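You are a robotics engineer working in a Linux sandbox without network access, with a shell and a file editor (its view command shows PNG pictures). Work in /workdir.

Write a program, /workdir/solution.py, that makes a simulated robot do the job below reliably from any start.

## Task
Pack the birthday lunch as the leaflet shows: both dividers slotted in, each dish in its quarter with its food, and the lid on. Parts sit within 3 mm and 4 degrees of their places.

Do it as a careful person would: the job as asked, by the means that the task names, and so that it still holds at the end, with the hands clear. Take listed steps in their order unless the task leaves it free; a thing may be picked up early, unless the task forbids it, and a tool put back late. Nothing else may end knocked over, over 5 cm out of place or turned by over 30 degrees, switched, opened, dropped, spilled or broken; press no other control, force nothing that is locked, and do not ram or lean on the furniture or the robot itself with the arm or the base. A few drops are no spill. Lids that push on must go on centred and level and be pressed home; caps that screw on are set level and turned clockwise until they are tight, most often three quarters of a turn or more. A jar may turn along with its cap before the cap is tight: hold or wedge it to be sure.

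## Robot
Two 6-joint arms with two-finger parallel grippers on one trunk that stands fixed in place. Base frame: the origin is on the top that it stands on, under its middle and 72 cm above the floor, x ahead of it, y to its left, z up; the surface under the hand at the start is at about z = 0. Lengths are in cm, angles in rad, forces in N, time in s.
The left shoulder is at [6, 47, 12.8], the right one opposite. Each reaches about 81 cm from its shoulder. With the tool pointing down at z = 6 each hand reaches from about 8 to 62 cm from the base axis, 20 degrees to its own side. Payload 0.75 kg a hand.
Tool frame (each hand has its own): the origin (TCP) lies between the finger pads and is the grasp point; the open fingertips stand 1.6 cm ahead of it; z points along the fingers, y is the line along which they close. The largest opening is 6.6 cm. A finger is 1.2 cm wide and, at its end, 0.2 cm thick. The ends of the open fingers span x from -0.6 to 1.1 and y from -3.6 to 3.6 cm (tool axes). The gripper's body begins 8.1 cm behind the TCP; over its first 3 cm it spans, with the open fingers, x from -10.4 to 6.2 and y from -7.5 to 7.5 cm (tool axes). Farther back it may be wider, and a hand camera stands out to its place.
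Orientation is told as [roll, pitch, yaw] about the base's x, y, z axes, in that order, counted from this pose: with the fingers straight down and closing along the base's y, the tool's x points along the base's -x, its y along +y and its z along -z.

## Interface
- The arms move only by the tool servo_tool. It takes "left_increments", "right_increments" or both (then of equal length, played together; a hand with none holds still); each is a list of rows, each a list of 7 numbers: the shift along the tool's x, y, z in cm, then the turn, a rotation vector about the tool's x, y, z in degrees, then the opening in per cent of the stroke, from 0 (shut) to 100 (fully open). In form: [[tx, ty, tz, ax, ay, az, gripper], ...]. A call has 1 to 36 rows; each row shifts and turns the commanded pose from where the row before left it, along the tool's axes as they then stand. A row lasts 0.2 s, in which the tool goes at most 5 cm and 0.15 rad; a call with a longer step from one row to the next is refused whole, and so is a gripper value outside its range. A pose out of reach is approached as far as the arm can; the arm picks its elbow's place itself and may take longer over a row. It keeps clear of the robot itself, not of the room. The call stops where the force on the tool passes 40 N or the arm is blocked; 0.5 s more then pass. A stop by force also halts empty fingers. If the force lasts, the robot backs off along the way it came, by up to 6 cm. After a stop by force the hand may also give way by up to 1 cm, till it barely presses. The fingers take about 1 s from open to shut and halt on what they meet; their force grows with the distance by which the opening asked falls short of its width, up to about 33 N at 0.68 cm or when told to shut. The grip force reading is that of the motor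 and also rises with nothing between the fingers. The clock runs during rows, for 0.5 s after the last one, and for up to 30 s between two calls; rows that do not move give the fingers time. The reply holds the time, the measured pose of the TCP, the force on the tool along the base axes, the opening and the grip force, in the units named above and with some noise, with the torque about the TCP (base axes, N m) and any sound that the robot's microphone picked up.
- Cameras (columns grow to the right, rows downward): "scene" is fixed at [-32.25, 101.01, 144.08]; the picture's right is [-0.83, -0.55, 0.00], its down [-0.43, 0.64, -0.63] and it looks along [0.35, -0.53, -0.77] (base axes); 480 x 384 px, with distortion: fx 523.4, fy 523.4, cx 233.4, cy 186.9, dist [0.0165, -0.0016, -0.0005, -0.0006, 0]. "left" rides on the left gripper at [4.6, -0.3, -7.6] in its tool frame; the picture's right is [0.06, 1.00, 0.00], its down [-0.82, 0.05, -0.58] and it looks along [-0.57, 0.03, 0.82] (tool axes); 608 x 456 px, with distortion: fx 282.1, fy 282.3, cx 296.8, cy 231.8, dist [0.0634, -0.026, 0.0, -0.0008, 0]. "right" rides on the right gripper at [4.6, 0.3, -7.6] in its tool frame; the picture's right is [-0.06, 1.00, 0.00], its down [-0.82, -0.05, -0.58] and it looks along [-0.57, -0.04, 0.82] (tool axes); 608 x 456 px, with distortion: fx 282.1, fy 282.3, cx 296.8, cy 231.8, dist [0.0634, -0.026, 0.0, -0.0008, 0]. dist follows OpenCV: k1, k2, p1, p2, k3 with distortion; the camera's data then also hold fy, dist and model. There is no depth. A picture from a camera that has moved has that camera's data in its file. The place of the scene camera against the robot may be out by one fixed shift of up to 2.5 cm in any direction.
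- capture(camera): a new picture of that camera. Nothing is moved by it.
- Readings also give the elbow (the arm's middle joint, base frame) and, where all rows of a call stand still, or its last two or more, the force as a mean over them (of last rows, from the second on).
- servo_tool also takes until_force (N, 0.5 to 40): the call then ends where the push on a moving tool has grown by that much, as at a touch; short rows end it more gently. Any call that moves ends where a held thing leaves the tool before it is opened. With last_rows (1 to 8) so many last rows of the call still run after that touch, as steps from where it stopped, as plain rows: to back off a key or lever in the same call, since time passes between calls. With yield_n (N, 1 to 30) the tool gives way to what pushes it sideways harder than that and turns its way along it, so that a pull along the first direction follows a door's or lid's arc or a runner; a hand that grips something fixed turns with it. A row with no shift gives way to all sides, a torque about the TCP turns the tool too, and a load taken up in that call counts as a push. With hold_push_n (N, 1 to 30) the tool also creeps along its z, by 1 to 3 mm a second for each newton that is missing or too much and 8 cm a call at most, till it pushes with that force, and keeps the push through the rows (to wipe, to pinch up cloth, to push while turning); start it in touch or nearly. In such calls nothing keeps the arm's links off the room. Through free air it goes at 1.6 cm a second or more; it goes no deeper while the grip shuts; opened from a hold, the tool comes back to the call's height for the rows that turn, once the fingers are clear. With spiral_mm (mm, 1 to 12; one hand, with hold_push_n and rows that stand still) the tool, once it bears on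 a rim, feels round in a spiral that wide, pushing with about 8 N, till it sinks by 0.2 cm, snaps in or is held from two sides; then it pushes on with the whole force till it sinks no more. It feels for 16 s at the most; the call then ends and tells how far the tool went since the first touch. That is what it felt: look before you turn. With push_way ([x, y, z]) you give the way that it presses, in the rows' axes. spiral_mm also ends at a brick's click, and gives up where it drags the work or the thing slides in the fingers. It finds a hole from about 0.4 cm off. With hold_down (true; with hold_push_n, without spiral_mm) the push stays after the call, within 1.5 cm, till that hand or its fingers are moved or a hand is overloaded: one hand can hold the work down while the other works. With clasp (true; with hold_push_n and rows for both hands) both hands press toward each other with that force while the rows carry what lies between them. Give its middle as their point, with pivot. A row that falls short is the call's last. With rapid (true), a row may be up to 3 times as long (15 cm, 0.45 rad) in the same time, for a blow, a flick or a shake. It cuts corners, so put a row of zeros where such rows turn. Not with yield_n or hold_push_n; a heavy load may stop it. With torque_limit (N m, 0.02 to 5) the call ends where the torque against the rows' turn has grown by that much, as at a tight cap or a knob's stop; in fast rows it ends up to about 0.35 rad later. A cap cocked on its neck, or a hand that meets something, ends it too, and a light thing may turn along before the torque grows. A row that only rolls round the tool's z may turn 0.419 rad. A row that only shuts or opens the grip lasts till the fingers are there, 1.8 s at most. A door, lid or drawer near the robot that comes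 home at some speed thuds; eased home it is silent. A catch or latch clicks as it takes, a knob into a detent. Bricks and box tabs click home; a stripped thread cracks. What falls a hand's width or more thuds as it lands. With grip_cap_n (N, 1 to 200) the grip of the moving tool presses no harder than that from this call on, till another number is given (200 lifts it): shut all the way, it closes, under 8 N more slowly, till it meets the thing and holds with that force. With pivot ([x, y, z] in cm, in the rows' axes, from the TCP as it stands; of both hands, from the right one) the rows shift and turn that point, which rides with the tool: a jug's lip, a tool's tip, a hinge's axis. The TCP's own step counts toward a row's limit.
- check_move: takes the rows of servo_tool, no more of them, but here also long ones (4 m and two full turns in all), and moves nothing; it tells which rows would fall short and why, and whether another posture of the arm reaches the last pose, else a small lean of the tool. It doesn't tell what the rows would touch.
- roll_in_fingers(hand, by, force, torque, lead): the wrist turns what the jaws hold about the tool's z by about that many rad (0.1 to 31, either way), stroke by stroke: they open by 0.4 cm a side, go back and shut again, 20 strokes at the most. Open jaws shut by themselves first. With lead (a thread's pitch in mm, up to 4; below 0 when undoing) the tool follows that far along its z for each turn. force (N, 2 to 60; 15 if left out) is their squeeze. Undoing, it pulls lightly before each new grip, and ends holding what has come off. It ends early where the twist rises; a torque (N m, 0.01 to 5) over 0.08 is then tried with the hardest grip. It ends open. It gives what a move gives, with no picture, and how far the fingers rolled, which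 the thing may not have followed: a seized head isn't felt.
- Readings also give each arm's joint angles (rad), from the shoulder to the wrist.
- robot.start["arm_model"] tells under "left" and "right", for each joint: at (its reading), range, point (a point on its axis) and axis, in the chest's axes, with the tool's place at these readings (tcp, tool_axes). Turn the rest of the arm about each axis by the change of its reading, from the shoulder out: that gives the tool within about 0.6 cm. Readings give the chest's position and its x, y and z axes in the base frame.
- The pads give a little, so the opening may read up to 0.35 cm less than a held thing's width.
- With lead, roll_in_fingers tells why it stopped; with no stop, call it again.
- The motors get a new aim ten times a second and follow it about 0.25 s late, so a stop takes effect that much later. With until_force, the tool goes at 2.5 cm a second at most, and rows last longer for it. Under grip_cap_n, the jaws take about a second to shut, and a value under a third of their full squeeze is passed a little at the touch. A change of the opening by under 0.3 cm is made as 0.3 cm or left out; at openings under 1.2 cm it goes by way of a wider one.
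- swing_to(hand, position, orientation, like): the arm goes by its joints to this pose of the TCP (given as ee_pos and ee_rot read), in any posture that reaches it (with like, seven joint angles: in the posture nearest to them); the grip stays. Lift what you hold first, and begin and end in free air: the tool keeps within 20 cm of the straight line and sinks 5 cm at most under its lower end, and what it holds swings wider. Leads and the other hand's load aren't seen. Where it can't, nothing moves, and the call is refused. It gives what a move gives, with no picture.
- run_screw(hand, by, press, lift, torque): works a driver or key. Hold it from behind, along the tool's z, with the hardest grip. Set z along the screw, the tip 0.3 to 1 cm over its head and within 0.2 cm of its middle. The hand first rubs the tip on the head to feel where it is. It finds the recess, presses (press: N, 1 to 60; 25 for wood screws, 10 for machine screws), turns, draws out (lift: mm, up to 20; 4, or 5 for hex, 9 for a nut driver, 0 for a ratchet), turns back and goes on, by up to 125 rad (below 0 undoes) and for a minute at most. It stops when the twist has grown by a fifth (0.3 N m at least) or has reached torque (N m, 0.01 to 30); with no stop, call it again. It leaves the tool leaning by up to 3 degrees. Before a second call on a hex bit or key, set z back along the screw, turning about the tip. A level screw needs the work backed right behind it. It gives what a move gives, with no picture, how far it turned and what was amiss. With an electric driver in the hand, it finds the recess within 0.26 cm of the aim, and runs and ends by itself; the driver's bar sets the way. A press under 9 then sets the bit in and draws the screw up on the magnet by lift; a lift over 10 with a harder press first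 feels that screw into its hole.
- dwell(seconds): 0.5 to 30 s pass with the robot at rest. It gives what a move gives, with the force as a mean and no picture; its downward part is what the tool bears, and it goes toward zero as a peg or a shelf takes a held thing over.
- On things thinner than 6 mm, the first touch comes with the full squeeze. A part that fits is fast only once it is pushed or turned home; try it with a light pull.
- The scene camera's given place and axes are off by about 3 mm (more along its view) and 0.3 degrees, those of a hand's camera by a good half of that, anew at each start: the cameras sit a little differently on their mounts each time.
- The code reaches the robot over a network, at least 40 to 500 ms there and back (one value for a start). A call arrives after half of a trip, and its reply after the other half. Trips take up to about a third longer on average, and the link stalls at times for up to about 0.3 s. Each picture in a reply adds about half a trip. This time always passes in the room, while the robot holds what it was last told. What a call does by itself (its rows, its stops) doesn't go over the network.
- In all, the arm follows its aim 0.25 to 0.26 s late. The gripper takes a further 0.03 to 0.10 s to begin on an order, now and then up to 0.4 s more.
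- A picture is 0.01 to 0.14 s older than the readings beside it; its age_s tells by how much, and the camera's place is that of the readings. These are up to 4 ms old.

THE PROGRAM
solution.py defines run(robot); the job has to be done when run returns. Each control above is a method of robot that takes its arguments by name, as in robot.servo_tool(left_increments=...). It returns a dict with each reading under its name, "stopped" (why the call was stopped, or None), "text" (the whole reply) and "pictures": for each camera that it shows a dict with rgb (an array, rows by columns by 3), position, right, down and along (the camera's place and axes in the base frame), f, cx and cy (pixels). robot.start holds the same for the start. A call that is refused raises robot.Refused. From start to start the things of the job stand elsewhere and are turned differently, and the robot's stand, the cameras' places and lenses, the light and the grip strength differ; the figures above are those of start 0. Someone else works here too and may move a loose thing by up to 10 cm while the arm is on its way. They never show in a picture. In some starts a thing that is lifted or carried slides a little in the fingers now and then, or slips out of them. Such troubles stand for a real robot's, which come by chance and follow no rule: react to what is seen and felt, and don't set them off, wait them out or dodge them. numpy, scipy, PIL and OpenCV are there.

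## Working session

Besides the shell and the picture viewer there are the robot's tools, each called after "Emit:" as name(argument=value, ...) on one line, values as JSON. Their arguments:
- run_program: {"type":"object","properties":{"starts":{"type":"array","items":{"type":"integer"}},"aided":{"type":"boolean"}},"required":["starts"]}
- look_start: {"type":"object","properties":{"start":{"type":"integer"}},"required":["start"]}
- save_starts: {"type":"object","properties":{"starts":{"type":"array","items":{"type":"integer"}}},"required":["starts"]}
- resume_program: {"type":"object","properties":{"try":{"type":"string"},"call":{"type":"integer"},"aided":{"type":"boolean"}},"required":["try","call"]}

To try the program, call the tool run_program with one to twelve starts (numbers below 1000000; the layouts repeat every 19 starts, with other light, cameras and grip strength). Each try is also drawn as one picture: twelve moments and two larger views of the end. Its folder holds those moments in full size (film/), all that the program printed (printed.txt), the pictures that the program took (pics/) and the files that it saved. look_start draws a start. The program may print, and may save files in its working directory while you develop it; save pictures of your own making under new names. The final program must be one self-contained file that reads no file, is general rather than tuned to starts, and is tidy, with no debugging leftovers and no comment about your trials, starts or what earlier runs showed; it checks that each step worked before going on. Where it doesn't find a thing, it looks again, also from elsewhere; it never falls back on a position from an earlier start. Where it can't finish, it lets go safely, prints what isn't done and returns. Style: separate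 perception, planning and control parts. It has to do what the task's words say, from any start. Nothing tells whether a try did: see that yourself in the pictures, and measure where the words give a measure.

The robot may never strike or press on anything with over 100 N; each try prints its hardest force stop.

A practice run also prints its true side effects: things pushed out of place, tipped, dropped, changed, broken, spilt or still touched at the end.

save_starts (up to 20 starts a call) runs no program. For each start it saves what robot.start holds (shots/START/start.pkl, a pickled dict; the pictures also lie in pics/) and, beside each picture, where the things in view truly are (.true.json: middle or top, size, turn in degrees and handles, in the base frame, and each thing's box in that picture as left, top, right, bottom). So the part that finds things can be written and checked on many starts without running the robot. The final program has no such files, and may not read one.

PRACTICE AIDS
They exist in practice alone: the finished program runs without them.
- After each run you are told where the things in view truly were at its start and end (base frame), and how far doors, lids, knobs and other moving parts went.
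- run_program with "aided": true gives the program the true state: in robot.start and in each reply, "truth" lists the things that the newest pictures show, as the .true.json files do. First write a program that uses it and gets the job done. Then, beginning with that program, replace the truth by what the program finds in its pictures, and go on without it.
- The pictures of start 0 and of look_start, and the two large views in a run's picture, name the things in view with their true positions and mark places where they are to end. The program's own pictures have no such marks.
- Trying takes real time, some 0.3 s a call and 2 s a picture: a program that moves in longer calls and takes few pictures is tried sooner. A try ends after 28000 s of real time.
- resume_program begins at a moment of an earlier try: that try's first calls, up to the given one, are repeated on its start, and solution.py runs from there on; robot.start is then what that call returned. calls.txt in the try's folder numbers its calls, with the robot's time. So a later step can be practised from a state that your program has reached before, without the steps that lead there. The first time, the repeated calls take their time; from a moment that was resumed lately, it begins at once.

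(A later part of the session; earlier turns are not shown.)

View /workdir/tmp/m.png

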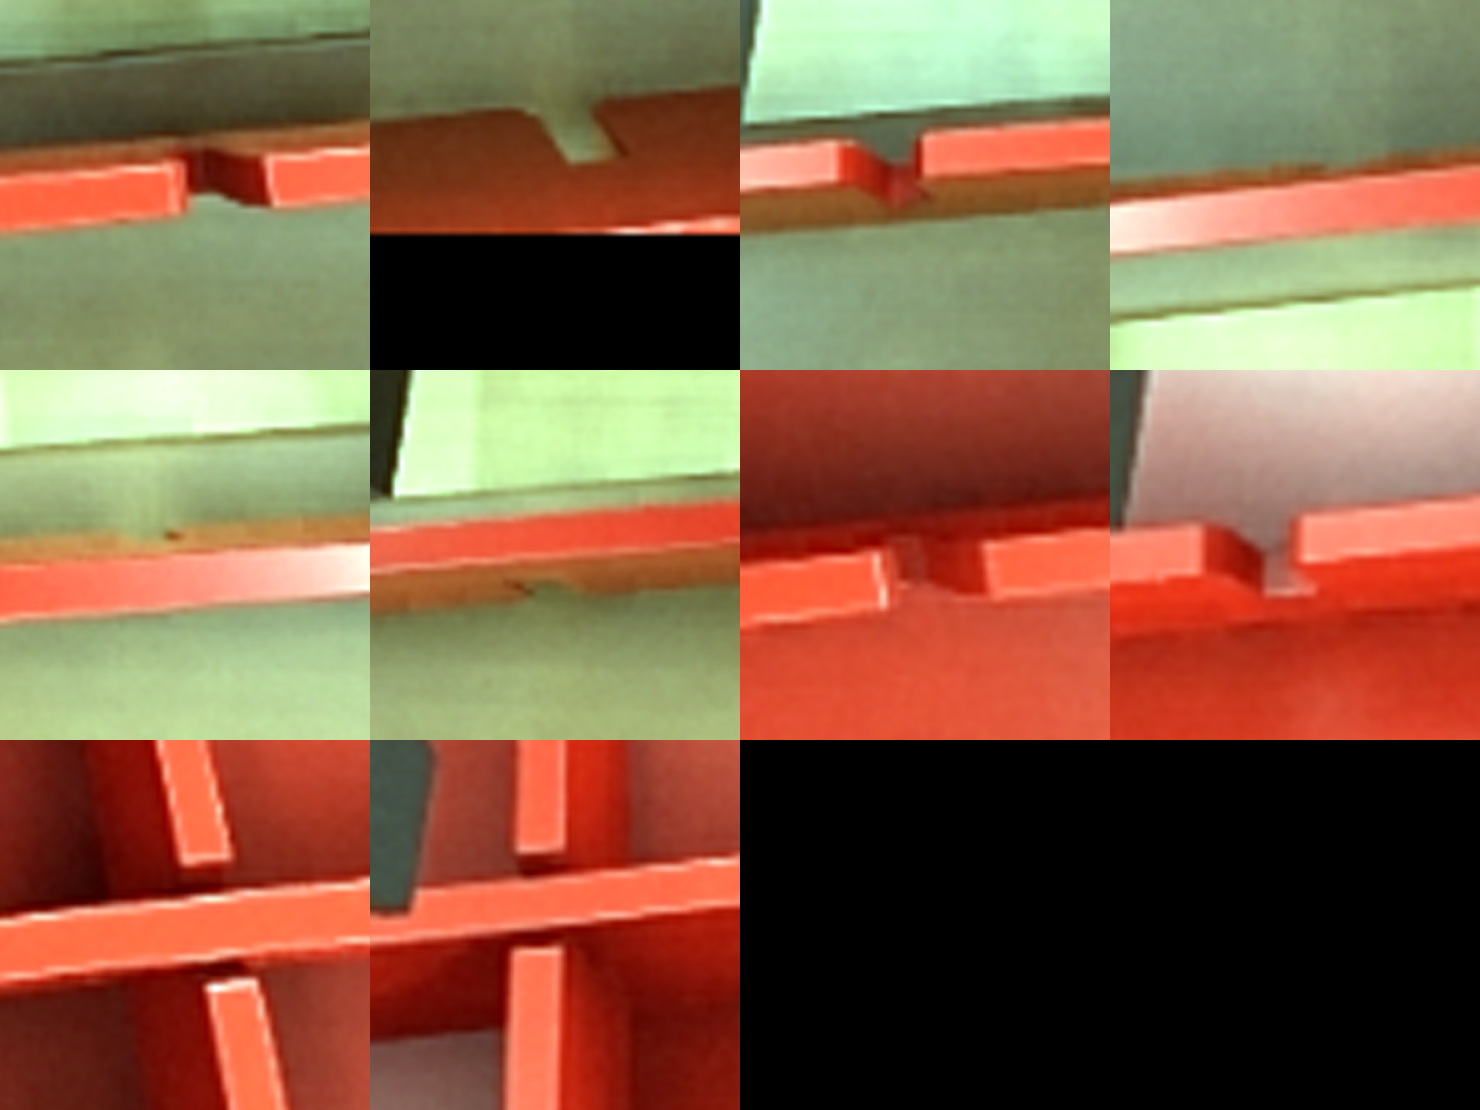

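```bash
cd /workdir && wc -l src/*.py && cat build.sh py && cat src/a_head.py src/b_job.py
```

```text
  106 src/a_head.py
  257 src/b_job.py
  192 src/c_view.py
  127 src/d_calib.py
  146 src/e_fit.py
  213 src/e_world.py
   94 src/f_kin.py
  199 src/f_plan.py
  193 src/g_arm.py
  381 src/h_pack.py
 1908 total
#!/bin/bash
# usage: build.sh [extra files...]
cd /workdir; cat src/[a-y]_*.py "$@" > solution.py
#!/bin/bash
cd /workdir; PYTHONPATH=/workdir:$PYTHONPATH exec python "$@"
"""Packs the birthday lunch as its leaflet shows.

The parts of this file, in order: geometry, the job, perception, planning, control.
Lengths are in cm and angles in rad; a pose is a 4 x 4 matrix in the base frame.
"""
import itertools
from contextlib import suppress
from dataclasses import dataclass, field, replace
from functools import cache, partial

import cv2
import numpy as np
from scipy.ndimage import gaussian_filter1d, map_coordinates, maximum_filter1d, uniform_filter1d
from scipy.spatial.transform import Rotation

DEG = np.pi / 180
UP = np.array([0.0, 0.0, 1.0])


class Trouble(Exception):
    """A step did not go as planned."""


# =====================================================================================
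# Geometry
# =====================================================================================

def turn(vector):
    """Rotation matrix of a rotation vector."""
    return cv2.Rodrigues(np.asarray(vector, float))[0]


def turn_vector(matrix):
    return Rotation.from_matrix(matrix).as_rotvec()


def pose(position=(0, 0, 0), rotation=None):
    out = np.eye(4)
    out[:3, 3] = position
    if rotation is not None:
        out[:3, :3] = rotation
    return out


def flat_pose(x, y, z, yaw=0.0):
    return pose((x, y, z), turn(yaw * UP))


def inverse(a):
    return pose(-a[:3, :3].T @ a[:3, 3], a[:3, :3].T)


def apply(a, points):
    return np.asarray(points) @ a[:3, :3].T + a[:3, 3]


def shifted(a, shift):
    return pose(a[:3, 3] + shift, a[:3, :3])


def raised(a, height):
    return shifted(a, height * UP)


def nudged(a, step):
    """Pose a, shifted by step[:3] and turned about its own origin by step[3:]."""
    return pose(a[:3, 3] + step[:3], turn(step[3:]) @ a[:3, :3])


def step_between(a, b):
    """The step that nudges pose a into pose b."""
    return np.r_[b[:3, 3] - a[:3, 3], turn_vector(b[:3, :3] @ a[:3, :3].T)]


def yaw_of(a):
    return np.arctan2(a[1, 0], a[0, 0])


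def tilt_of(a):
    return np.arccos(np.clip(a[2, 2], -1, 1))


def wrap(angle, period=2 * np.pi):
    return (angle + period / 2) % period - period / 2


def length(vector):
    return np.linalg.norm(vector, axis=-1)


def unit(vector):
    return vector / np.maximum(length(vector), 1e-9)[..., None]


def heading(angle):
    return np.array([np.cos(angle), np.sin(angle), 0.0])


FINGERS_DOWN = np.diag([-1.0, 1.0, -1.0])


def hand_axes(yaw, pitch=0.0):
    """Tool axes: fingers down, pitched about the closing line, then yawed."""
    return turn(yaw * UP) @ turn((0, pitch, 0)) @ FINGERS_DOWN


# =====================================================================================
# The job: what the things look like, how they can be held, and where the leaflet puts them
# =====================================================================================

CASE_OUTER = (12.0, 9.8)
CASE_INNER = (11.42, 9.22)
CASE_HEIGHT = 5.5
CASE_FLOOR = 0.6
BOARD_HEIGHT = 0.8
FOOD_SQUEEZE = 4.0
FULL_SQUEEZE = 200.0

# Ranges of hue (degrees), saturation and brightness (against the picture's bright parts),
# and how softly the range of saturation ends.
PAINTS = {
    "red": ((-14, 17), (0.52, 2), (0.12, 9), 0.1),
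    "pink": ((-45, 13), (0.11, 0.54), (0.3, 9), 0.1),
    "salmon": ((10, 28), (0.33, 2), (0.3, 9), 0.1),
    "orange": ((22, 38), (0.6, 2), (0.25, 9), 0.1),
    "yellow": ((36, 66), (0.48, 2), (0.3, 9), 0.1),
    "skin": ((55, 115), (0.14, 0.62), (0.12, 0.6), 0.1),
    "jade": ((97, 170), (0.1, 0.45), (0.2, 9), 0.1),
    "blue": ((190, 260), (0.14, 2), (0.15, 9), 0.1),
    "white": ((-99, 399), (-1, 0.19), (0.45, 9), 0.22),
    "black": ((-99, 399), (-1, 2), (-1, 0.33), 0.1),
}
LIT = ("lit",)   # of any colour, but a narrow band that is lighter than what lies beside it


def loft(centres, levels, steps=24):
    """A convex body. At each level (z, radius) its outline keeps that radius round the centres."""
    ring = np.array([heading(angle)[:2] for angle in np.arange(steps) * 2 * np.pi / steps])
    points = []
    for z, radius in levels:
        cloud = (np.array(centres)[:, None] + radius * ring).reshape(-1, 2)
        outline = cloud[cv2.convexHull(cloud.astype(np.float32), returnPoints=False)[:, 0]]
        points.append(np.c_[outline, np.full(len(outline), z)])
    return np.vstack(points)


def corners(x, y):
    return [(x, y), (-x, y), (-x, -y), (x, -y)]


def block(xs, half_width, zs):
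    return np.array(list(itertools.product(xs, (-half_width, half_width), zs)), float)


@dataclass
class Patch:
    """A part of a thing that shows in some paints, as a union of convex pieces."""
    paints: tuple
    pieces: list
    on_top: bool = False


@dataclass
class Solid:
    """A prism with rounded corners that the hand must not touch; with a wall, it is hollow."""
    half: tuple
    top: float
    radius: float = 0.0
    wall: float = 0.0
    yaw: float = 0.0

    @property
    def box(self):
        return block((-self.half[0], self.half[0]), self.half[1], (0, self.top))

    @property
    def filled(self):
        return replace(self, wall=0.0)

    def distance(self, points):
        points = points @ turn(self.yaw * UP) if self.yaw else points
        x, y = (np.abs(points[..., k]) - self.half[k] + self.radius for k in (0, 1))
        aside = box_distance(x, y) - self.radius
        if self.wall:
            aside = np.abs(aside + self.wall / 2) - self.wall / 2
        return box_distance(aside, np.abs(points[..., 2] - self.top / 2) - self.top / 2)


def box_distance(a, b):
    return np.hypot(np.maximum(a, 0), np.maximum(b, 0)) + np.minimum(np.maximum(a, b), 0)


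@dataclass
class Grip:
    """Where the pads go (in the thing's frame), the heading of their closing line, and how far
    the hand leans along that line."""
    point: tuple
    closing: float
    width: float
    cost: float = 0.0
    lean: float = 0.0


@dataclass(eq=False)
class Kind:
    name: str
    patches: list
    solids: list
    grips: list
    period: float              # the turn after which its outline repeats; 0 for a round thing
    seat: str = "plain"        # how it goes in: plain, slot or plug
    squeeze: float = FULL_SQUEEZE
    marks: np.ndarray = None   # points on the lines of its top, which tell its front from its back
    mark_shade: float = 0.0    # +1 for light lines, -1 for dark ones
    in_case: "Kind" = None     # how it looks in the case, if it has the case's colour

    @property
    def height(self):
        return max(solid.top for solid in self.solids)

    @property
    def middle(self):
        return np.array([0, 0, self.height / 2])

    @property
    def radius(self):
        return max(length(np.subtract(solid.half, solid.radius)) + solid.radius for solid in self.solids)

    @property
    def is_food(self):
        return self.squeeze < FULL_SQUEEZE

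    @property
    def box(self):
        return self.solids[0].box

    @property
    def repeat(self):
        """The turn after which it looks the same."""
        return self.period if self.marks is None else 2 * np.pi

    @property
    def like_turns(self):
        return np.arange(0, 2 * np.pi - 0.01, self.repeat or 15 * DEG)


def food_grips(faces, heights):
    """Grips across some pairs of faces (heading, width); the first of the heights is the best."""
    return [Grip((0, 0, z), closing * DEG, width, 0.5 * rank)
            for closing, width in faces for rank, z in enumerate(heights)]


def divider(name, half, bridge, offsets):
    pieces = [block((-half, -0.32), 0.245, (0, 3.97)), block((0.32, half), 0.245, (0, 3.97)),
              block((-half, half), 0.245, bridge)]
    grips = [Grip((side * x, 0, 2.7), 90 * DEG, 0.5, 0.3 * x) for x in offsets for side in (1, -1)]
    top = Patch(LIT, [block((side * 0.32, side * half), 0.235, (4.0,)) for side in (1, -1)])
    kind = Kind(name, [Patch(("red",), pieces)], [Solid((half, 0.25), 4.0)], grips, np.pi, "slot")
    return replace(kind, in_case=replace(kind, patches=[top]))


def oblong_dish(name, paint):
    rim = loft(corners(4.01, 2.13), [(2.0, 0.75)])
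    solids = [Solid((4.8, 2.9), 2.0, 0.6, 0.3), Solid((4.8, 2.9), 0.4, 0.6)]
    grips = [Grip((0, side * 2.75, 1.7), 90 * DEG, 0.3, 0.0, -side * 4 * DEG) for side in (1, -1)]
    return Kind(name, [Patch((paint,), [rim])], solids, grips, np.pi)


def round_dish(name, paint):
    rim = loft([(0, 0)], [(2.8, 2.96)], 48)
    solids = [Solid((2.95, 2.95), 2.8, 2.95, 0.3), Solid((2.6, 2.6), 0.4, 2.6)]
    grips = [Grip((0, 0, 2.2), closing * DEG, 5.75) for closing in range(0, 180, 15)]
    return Kind(name, [Patch((paint,), [rim])], solids, grips, 0.0)


def salmon():
    centres = [(2.71, 0.74), (-2.22, 1.02), (-2.71, -0.74), (2.22, -1.02)]
    body = loft(centres, [(0, 0.2), (0.1, 0.44), (0.34, 0.54), (1.81, 0.54), (1.94, 0.48), (2, 0.35)])
    chevron = np.vstack([np.linspace((0, 1.05, 2), (0.42, 0, 2), 6), np.linspace((0.42, 0, 2), (0.22, -1.05, 2), 6)])
    marks = np.vstack([chevron + (0.69 * k - 2.7, 0, 0) for k in range(8)])
    return Kind("salmon", [Patch(("salmon",), [body])], [Solid((3.2, 1.42), 2.0, 0.5, yaw=-3.2 * DEG)],
                food_grips([(86.8, 2.85)], (1.3, 1.55)), np.pi, "plain", FOOD_SQUEEZE, marks, 1.0)


def omelette():
    body = loft(corners(0.41, 0.91), [(0, 0.76), (0.28, 1.0), (2.26, 1.0), (2.4, 0.93)])
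    spiral = np.array([(1.2 - 0.00158 * angle) * heading(angle * DEG) * (1, 1.36, 0) + 2.4 * UP
                       for angle in range(0, 560, 8)])
    return Kind("omelette", [Patch(("yellow",), [body])], [Solid((1.41, 1.91), 2.4, 0.9)],
                food_grips([(0, 2.82), (90, 3.82)], (1.5, 1.9)), np.pi, "plain", FOOD_SQUEEZE, spiral, -1.0)


def pumpkin():
    centres = corners(0.675, 0.675)
    skin = np.vstack([loft(centres, [(2.2, 0.84), (2.72, 0.77)]), loft([(0, 0)], [(2.9, 0.6)], 8)])
    body = np.vstack([loft(centres, [(0, 0.46), (0.5, 0.84)]), skin])
    patches = [Patch(("orange", "skin"), [body]), Patch(("skin",), [skin])]
    return Kind("pumpkin", patches, [Solid((1.51, 1.51), 2.9, 0.8)],
                food_grips([(0, 3.02), (90, 3.02)], (1.6, 2.0)), np.pi / 2, "plain", FOOD_SQUEEZE)


def rice():
    lobes = [[0.97 * heading(k * 72 * DEG)[:2]] for k in range(5)]
    top = [loft(lobe, [(3.2, 1.0)]) for lobe in lobes] + [loft([(0, 0)], [(3.2, 1.0)], 8)]
    body = [loft(lobe, [(0, 0.7), (0.34, 1.03), (3.07, 1.03), (3.22, 0.93)]) for lobe in lobes]
    plum = loft([(0, 0)], [(3.2, 0.55), (3.38, 0.45), (3.5, 0.2)], 12)
    patches = [Patch(("white",), top, True), Patch(("red",), [plum], True),
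               Patch((), body + [loft([(0, 0)], [(0, 1.0), (3.2, 1.0)], 8)])]
    return Kind("rice", patches, [Solid((1.95, 1.95), 3.2, 1.95)],
                food_grips([(18 + 36 * k, 3.7) for k in range(5)], (2.4, 2.7)), 72 * DEG, "plain", FOOD_SQUEEZE)


def lid():
    plate = block((-11.96, 11.96), 9.77, (0.62, 1.2))
    handle = loft(corners(3.58, 0.59), [(1.3, 0.2), (2.8, 0.2), (3.0, 0.03)], 12)
    solids = [Solid(CASE_OUTER, 1.2), Solid((3.8, 0.8), 3.0)]
    return Kind("lid", [Patch(("black",), [plate]), Patch(("red",), [handle])], solids,
                [Grip((0, 0, 2.2), 90 * DEG, 1.6)], np.pi, "plug")


CASE = Kind("case", [Patch(("red",), [block((-CASE_INNER[0], CASE_INNER[0]), CASE_INNER[1], (CASE_HEIGHT,))])],
            [Solid(CASE_OUTER, CASE_HEIGHT, 0, 0.58), Solid(CASE_OUTER, CASE_FLOOR)], [], np.pi)


@dataclass(eq=False)
class Thing:
    kind: Kind
    goal: np.ndarray            # its pose in the case's frame, by the leaflet
    dish: "Thing" = None        # what it stands on
    place: np.ndarray = None    # where it was last seen
    trust: float = 0.0          # how well that was borne out, 0 to 1
    packed: np.ndarray = None   # its pose in the case's frame, once it is in
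    origin: np.ndarray = None   # where it lay before it was brought to the case
    last_seen: np.ndarray = None   # the point where its middle last was
    carries: int = 0            # how often it has been carried to its goal
    tries: int = 0              # how often the work on it has gone wrong
    not_at: list = field(default_factory=list)   # points where a closer look did not find it

    @property
    def name(self):
        return self.kind.name


def leaflet_steps():
    """The things in the leaflet's order. The case's x runs to the reader's right, its y away."""
    def in_quarter(kind, right, back):
        return Thing(kind, flat_pose(5.82 * right, 4.72 * back, CASE_FLOOR))

    def on(dish, kind, x=0.0):
        return Thing(kind, shifted(dish.goal, (x, 0, dish.kind.solids[1].top)), dish)

    long = Thing(divider("long divider", 11.33, (0, 2.0), (1.5,)), flat_pose(0, 0, CASE_FLOOR))
    short = Thing(divider("short divider", 9.12, (2.05, 3.97), (2.2, 3.2)), flat_pose(0, 0, CASE_FLOOR, 90 * DEG))
    pink = in_quarter(round_dish("pink dish", "pink"), -1, -1)
    white = in_quarter(round_dish("white dish", "white"), 1, 1)
    green = in_quarter(oblong_dish("green dish", "jade"), 1, -1)
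    blue = in_quarter(oblong_dish("blue dish", "blue"), -1, 1)
    slice_kind = omelette()
    return [long, short, pink, white, green, blue,
            on(green, slice_kind, 2.0), on(green, slice_kind, -2.0), on(blue, salmon()),
            on(pink, rice()), on(white, pumpkin()), Thing(lid(), flat_pose(0, 0, CASE_HEIGHT - 0.6))]
```

```bash
cd /workdir && cat src/c_view.py src/d_calib.py
```

```text
# =====================================================================================
# Perception
# =====================================================================================

# One finger in the tool frame, with the jaws shut: its two convex pieces, and three
# straight edges by which the camera's mount is measured.
FINGERTIP = 1.6
PAD = np.array([0.33, 0, 1.15])
FINGER_PIECES = (
    np.array([[.85, 0, 1.65], [-.2, 0, 1.6], [.85, .32, 1.65], [2.1, .5, -4.1], [2.05, 2.6, -4.1],
              [-2.7, .7, -5.5], [-2.7, 2.8, -5.5]]),
    np.array([[2.1, .5, -4.1], [2.1, 2.75, -4.1], [2.7, .55, -4.7], [2.7, 2.75, -4.7], [2.9, .6, -5.4],
              [2.9, 2.8, -5.4], [2.1, .7, -6.2], [2.1, 2.8, -6.2], [-2.7, .7, -5.5], [-2.7, 2.8, -5.5]]))
FINGER_EDGES = (((-.359, .066, 1.0), (-1.771, .449, -3.0), 30),
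                ((.946, .548, 1.0), (1.658, 1.905, -2.4), 30),
                ((.2, .004, 1.601), (.7, .02, 1.64), 6))


def on_finger(points, side, width):
    return (np.asarray(points) + (0, width / 2, 0)) * (1, side, 1)


class View:
    """A hand camera's picture, with the arm's joints, tool pose and opening when it was taken."""

    def __init__(self, picture, hand, q, tool, mount, width):
        self.rgb = np.asarray(picture["rgb"], np.float32)
        self.focal = np.array([picture["f"], picture.get("fy", picture["f"])])
        self.centre = np.array([picture["cx"], picture["cy"]])
        self.dist = np.asarray(picture.get("dist", np.zeros(5)), float)
        self.hand, self.q, self.tool, self.width, self.painted = hand, q, tool, width, {}
        self.remount(mount)

    def remount(self, mount):
        """Sets the camera's pose in the tool frame."""
        self.mount = mount
        self.hidden = self.finger_mask()

    @property
    def camera(self):
        return self.tool @ self.mount

    @property
    def eye(self):
        return self.camera[:3, 3]

    def lens(self, points):
        """Pixels of points that are given in the camera's frame."""
        xy = points[..., :2] / np.maximum(points[..., 2:], 0.05)
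        x, y = xy[..., 0], xy[..., 1]
        k1, k2, p1, p2, k3 = self.dist
        r2 = np.minimum(x * x + y * y, 2.2)
        gain = 1 + r2 * (k1 + r2 * (k2 + r2 * k3))
        bent = np.stack([x * gain + 2 * p1 * x * y + p2 * (r2 + 2 * x * x),
                         y * gain + p1 * (r2 + 2 * y * y) + 2 * p2 * x * y], -1)
        return bent * self.focal + self.centre

    def project(self, points):
        return self.lens(apply(inverse(self.camera), points))

    def on_level(self, pixels, z):
        """Where the rays through the pixels meet the level z."""
        matrix = np.array([[self.focal[0], 0, self.centre[0]], [0, self.focal[1], self.centre[1]], [0, 0, 1]])
        xy = cv2.undistortPoints(np.asarray(pixels, float).reshape(-1, 1, 2), matrix, self.dist)[:, 0]
        rays = np.c_[xy, np.ones(len(xy))] @ self.camera[:3, :3].T
        return self.eye + rays * ((z - self.eye[2]) / np.minimum(rays[:, 2], -0.02))[:, None]

    def hide(self, points):
        """Leaves the hull of some points out of what is looked at."""
        self.hidden = self.hidden | cv2.dilate(self.hull_mask(points), np.ones((9, 9), np.uint8))

    def hull_mask(self, points):
        """The pixels that the convex hull of some points covers."""
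        mask = np.zeros(self.rgb.shape[:2], np.uint8)
        pixels = np.clip(self.project(points), -2e4, 2e4)
        cv2.fillConvexPoly(mask, cv2.convexHull(np.round(pixels).astype(np.int32)), 1)
        return mask

    def finger_mask(self):
        mask = np.zeros(self.rgb.shape[:2], np.uint8)
        for side, piece in itertools.product((1, -1), FINGER_PIECES):
            mask |= self.hull_mask(apply(self.tool, on_finger(piece, side, self.width)))
        return cv2.dilate(mask, np.ones((5, 5), np.uint8))

    def sample(self, image, pixels):
        if image.ndim == 3:
            return np.stack([self.sample(image[..., k], pixels) for k in range(3)], -1)
        return map_coordinates(image, [pixels[..., 1], pixels[..., 0]], order=1, mode="nearest")

    def paint(self, names):
        """For each pixel, how far (0 to 1) it shows one of these paints."""
        if names == LIT and names not in self.painted:
            shade = cv2.GaussianBlur(np.log(self.rgb[..., :2] + 12).sum(2), (0, 0), 0.7)
            self.painted[LIT] = np.clip(4 * cv2.morphologyEx(shade, cv2.MORPH_TOPHAT, np.ones((15, 15))), 0, 1)
        if names not in self.painted:
            hsv = cv2.cvtColor(cv2.GaussianBlur(self.rgb, (0, 0), 0.6) / 255, cv2.COLOR_RGB2HSV)
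            hsv[..., 0] = (hsv[..., 0] + 70) % 360 - 70
            hsv[..., 2] /= np.percentile(hsv[..., 2][self.hidden == 0], 85)
            out = np.zeros(self.hidden.shape, np.float32)
            for name in names:
                *ranges, softness = PAINTS[name]
                low, high = np.array(ranges, np.float32).T
                margin = np.minimum(hsv - low, high - hsv) / np.float32([7, softness, 0.16])
                out += np.clip(margin + 0.5, 0, 1).prod(2)
            self.painted[names] = np.minimum(out, 1)
        return self.painted[names]

    def sees(self, pixels, hidden=None):
        hidden = self.hidden if hidden is None else hidden
        return map_coordinates(hidden, [pixels[..., 1], pixels[..., 0]], order=0, cval=1) == 0


STEP_PX = 0.5


def search_lines(pixels, normals, reach):
    """Offsets along the normals, and the pixels that lie at them."""
    offsets = np.arange(-reach - 3, reach + 3.01, STEP_PX)
    return offsets, pixels[:, None] + offsets[None, :, None] * normals[:, None]


def slope(profiles):
    return gaussian_filter1d(profiles, 1.6, order=1, axis=1, mode="nearest") / STEP_PX


def best_peaks(offsets, strength, merit, seen):
    """On each line, the place and the merit of the best peak of strength."""
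    peak = np.zeros(strength.shape, bool)
    peak[:, 4:-4] = ((strength[:, 1:-1] >= strength[:, :-2]) & (strength[:, 1:-1] > strength[:, 2:]))[:, 3:-3]
    merit = np.where(peak & (maximum_filter1d((~seen).astype(np.uint8), 7, axis=1) == 0), merit, 0)
    rows, k = np.arange(len(merit)), np.clip(merit.argmax(1), 1, len(offsets) - 2)
    a, b, c = strength[rows, k - 1], strength[rows, k], strength[rows, k + 1]
    fine = np.clip(0.5 * (a - c) / np.minimum(a - 2 * b + c, -1e-9), -1, 1)
    return offsets[k] + STEP_PX * fine, merit[rows, k]


def image_normals(view, points, tangents, outward):
    """Pixels of edge points, and the picture's unit normals there that point outward."""
    pixels = view.project(points)
    along = view.project(points + 0.01 * tangents) - pixels
    normals = unit(np.c_[along[:, 1], -along[:, 0]])
    side = ((view.project(points + 0.01 * outward) - pixels) * normals).sum(1)
    return pixels, normals * np.where(side < 0, -1, 1)[:, None]


def edge_jacobian(view, points, normals, origin):
    """Shift of edge points along their normals (px) for a step of the body about origin."""
    pixels = view.project(points)
    by_shift = np.stack([((view.project(points + 1e-3 * axis) - pixels) * normals).sum(1) / 1e-3
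                         for axis in np.eye(3)], 1)
    return np.hstack([by_shift, np.cross(points - origin, by_shift)])


def robust(residuals, scale):
    return 1 / (1 + (residuals / scale) ** 2) ** 2


def measure_mount(views):
    """The camera's true pose in the tool frame, from the fingers' edges in some pictures."""
    given, step = views[0].mount, np.zeros(6)
    prior = np.diag([1 / 0.25 ** 2] * 3 + [1 / 0.002 ** 2] * 3)
    ends = [(np.linspace(a, b, n), np.tile(np.subtract(b, a), (n, 1))) for a, b, n in FINGER_EDGES]
    points, tangents = (np.vstack(part) for part in zip(*ends))
    for reach in (24, 14, 8, 4, 3, 3):
        found = []
        for view, side in itertools.product(views, (1, -1)):
            view.mount = inverse(nudged(pose(), step)) @ given
            world = apply(view.tool, on_finger(points, side, view.width))
            outward = world - apply(view.tool, on_finger([.3, .3, -1], side, view.width))
            along = (tangents * (1, side, 1)) @ view.tool[:3, :3].T
            pixels, normals = image_normals(view, world, along, outward)
            offsets, lines = search_lines(pixels, normals, reach)
            profiles = view.sample(view.rgb.mean(2), lines)
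            rise = slope(profiles)
            dark_so_far = np.roll(np.maximum.accumulate(profiles, axis=1), 5, axis=1) < 100
            inside = view.sees(lines, np.zeros_like(view.hidden))
            offset, merit = best_peaks(offsets, rise, rise * dark_so_far, inside)
            jacobian = edge_jacobian(view, world, normals, view.tool[:3, 3])
            jacobian = jacobian @ np.kron(np.eye(2), view.tool[:3, :3])
            found.append(np.c_[jacobian, offset][merit > 8])
        found = np.vstack(found)
        jacobian, offset, change = found[:, :6], found[:, 6], np.zeros(6)
        for scale in np.geomspace(reach, max(reach / 6, 0.7), 8):
            weights = robust(offset - jacobian @ change, scale)
            weighted = jacobian.T * weights
            change = np.linalg.solve(weighted @ jacobian + prior, weighted @ offset - prior @ step)
        step += change
    if weights.sum() < 40:
        raise Trouble("the fingers are not plain in the hand's pictures")
    return inverse(nudged(pose(), step)) @ given


def rim_points():
    """Points on the inner edge of the case's rim, their outward directions, and the axes of those."""
    for axis, side in itertools.product((0, 1), (1, -1)):
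        outward, along = side * np.eye(3)[axis], np.eye(3)[1 - axis]
        for offset in np.arange(0.4 - CASE_INNER[1 - axis], CASE_INNER[1 - axis] - 0.39, 0.35):
            yield CASE_INNER[axis] * outward + offset * along + CASE_HEIGHT * UP, outward, axis


RIM_POINTS, RIM_OUTWARD, RIM_AXES = (np.array(column) for column in zip(*rim_points()))


class Calibration:
    """A Kalman filter for the errors of both arms' readings, together with the case's pose.

    An arm's errors are: joint offsets, joint sag under its weight, a shift of its base, a
    step at its tool, and a remainder that holds only near its present posture.
    """

    SPREAD = np.r_[[0.02] * 3, [0.045] * 3, [0.002, 0.005, 0.005, 0.005], [0.1] * 3,
                   [0.12] * 3, [0.003] * 3, [0.04] * 3, [0.0022] * 3]
    SIZE = len(SPREAD)
    CASE = slice(2 * SIZE, 2 * SIZE + 3)

    def __init__(self, kinematics):
        self.kinematics = kinematics
        self.part = {hand: slice(i * self.SIZE, (i + 1) * self.SIZE) for i, hand in enumerate(kinematics)}
        self.state = np.zeros(2 * self.SIZE + 3)
        self.spread = np.diag(np.r_[self.SPREAD, self.SPREAD, 1, 1, 1] ** 2)

    @property
    def case(self):
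        x, y, yaw = self.state[self.CASE]
        return flat_pose(x, y, 0, yaw)

    def tool(self, hand, q):
        """The true pose of a tool whose joints read q."""
        arm, errors = self.kinematics[hand], self.state[self.part[hand]]
        sag = np.r_[0, errors[6:10], 0] * arm.weight_torques(q)
        tool = shifted(arm.forward(q + errors[:6] + sag), errors[10:13])
        return nudged(tool @ nudged(pose(), errors[13:19]), errors[19:25])

    def sensitivity(self, hand, q):
        """The tool's step for a change of the state."""
        arm = self.kinematics[hand]
        joints = arm.jacobian(q + self.state[self.part[hand]][:6])
        own_axes = np.kron(np.eye(2), self.tool(hand, q)[:3, :3])
        out = np.zeros((6, len(self.state)))
        out[:, self.part[hand]] = np.hstack(
            [joints, (joints * arm.weight_torques(q))[:, 1:5], np.eye(6)[:, :3], own_axes, np.eye(6)])
        return out

    def arm_moved(self, hand, joint_travel):
        local = np.arange(len(self.state))[self.part[hand]][-6:]
        keep = np.ones(len(self.state))
        keep[local] = 0.97 * np.exp(-joint_travel / 0.8)
        self.state *= keep
        self.spread *= np.outer(keep, keep)
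        self.spread[local, local] += (1 - keep[local] ** 2) * self.SPREAD[-6:] ** 2

    def loosen_case(self, shift, spin, guess=None):
        """Allows for the case having moved."""
        self.spread[self.CASE, self.CASE] += np.diag([shift, shift, spin]) ** 2
        if guess is not None:
            self.state[self.CASE] = guess[0, 3], guess[1, 3], yaw_of(guess)

    def rim_jacobian(self, view, points, normals):
        """The shift of points of the rim in a picture for a change of the state."""
        out = -edge_jacobian(view, points, normals, view.tool[:3, 3]) @ self.sensitivity(view.hand, view.q)
        out[:, self.CASE] = edge_jacobian(view, points, normals, self.case[:3, 3])[:, [0, 1, 5]]
        return out

    def fit_rim(self, view, directions):
        """Updates the filter from the case's rim in a picture. Tells whether the rim was there,
        and showed sides of at least so many directions."""
        start, prior = self.state.copy(), np.linalg.inv(self.spread)
        view.tool = self.tool(view.hand, view.q)
        points, normals, _, _, seen = rim_edges(view, self.case, 1)
        if seen.sum() < 20:
            return False
        jacobian = self.rim_jacobian(view, points[seen], normals[seen])
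        doubt = np.sqrt(np.median(((jacobian @ self.spread) * jacobian).sum(1)))
        widest = np.clip(3 * doubt, 9, 50)
        for reach in (*np.geomspace(widest, 3, int(1.6 * np.log(widest))), 3):
            points, normals, offset, found, seen = rim_edges(view, self.case, reach)
            jacobian, offset = self.rim_jacobian(view, points[found], normals[found]), offset[found]
            change, noise = np.zeros(len(start)), max(1.2, reach / 4)
            for scale in np.geomspace(reach, max(reach / 5, 0.9), 8):
                weighted = jacobian.T * robust(offset - jacobian @ change, scale) / noise ** 2
                information = weighted @ jacobian + prior
                change = np.linalg.solve(information, weighted @ offset - prior @ (self.state - start))
            self.state += change
            view.tool = self.tool(view.hand, view.q)
        self.spread = np.linalg.inv(information)
        good = np.bincount(RIM_AXES[found][np.abs(offset - jacobian @ change) < 1.0], minlength=2)
        due = np.bincount(RIM_AXES[seen], minlength=2)
        surprise = (self.state - start) @ prior @ (self.state - start)
        return (good.sum() > 0.5 * due.sum() and np.all(good > 0.3 * due - 4)
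                and np.sum(good >= 12) >= directions and surprise < 45)

    def register(self, view, guesses):
        """Fits the rim where the case is thought to be, else near there, else at each of some
        guesses. Tells whether that worked; if not, all stays as it was."""
        state, spread = self.state.copy(), self.spread.copy()
        options = itertools.chain([(1, 0.01, 0.0005), (2, 0.6, 0.04)], ((2, 1.5, 0.1, guess) for guess in guesses))
        for directions, *loosening in options:
            self.loosen_case(*loosening)
            if self.fit_rim(view, directions):
                return True
            self.state, self.spread = state.copy(), spread.copy()
            view.tool = self.tool(view.hand, view.q)
        return False


def rim_edges(view, case, reach):
    """Searches for the inner edge of the case's rim, where red meets black."""
    points, outward = apply(case, RIM_POINTS), RIM_OUTWARD @ case[:3, :3].T
    pixels, normals = image_normals(view, points, np.cross(UP, outward), outward)
    offsets, lines = search_lines(pixels, normals, reach)
    red, green = view.sample(view.rgb[..., 0], lines), view.sample(view.rgb[..., 1], lines)
    fall = -slope(red - green)
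    purity = (red - green) / (red + 25)
    merit = (np.roll(purity, 5, axis=1) - np.roll(purity, -5, axis=1)) * (np.roll(purity, -5, axis=1) < 0.3)
    offset, merit = best_peaks(offsets, fall, merit * np.sqrt(np.maximum(fall, 0)), view.sees(lines))
    seen = view.sees(pixels + 4 * normals) & view.sees(pixels - 4 * normals)
    return points, normals, offset, merit > 0.35, seen
```

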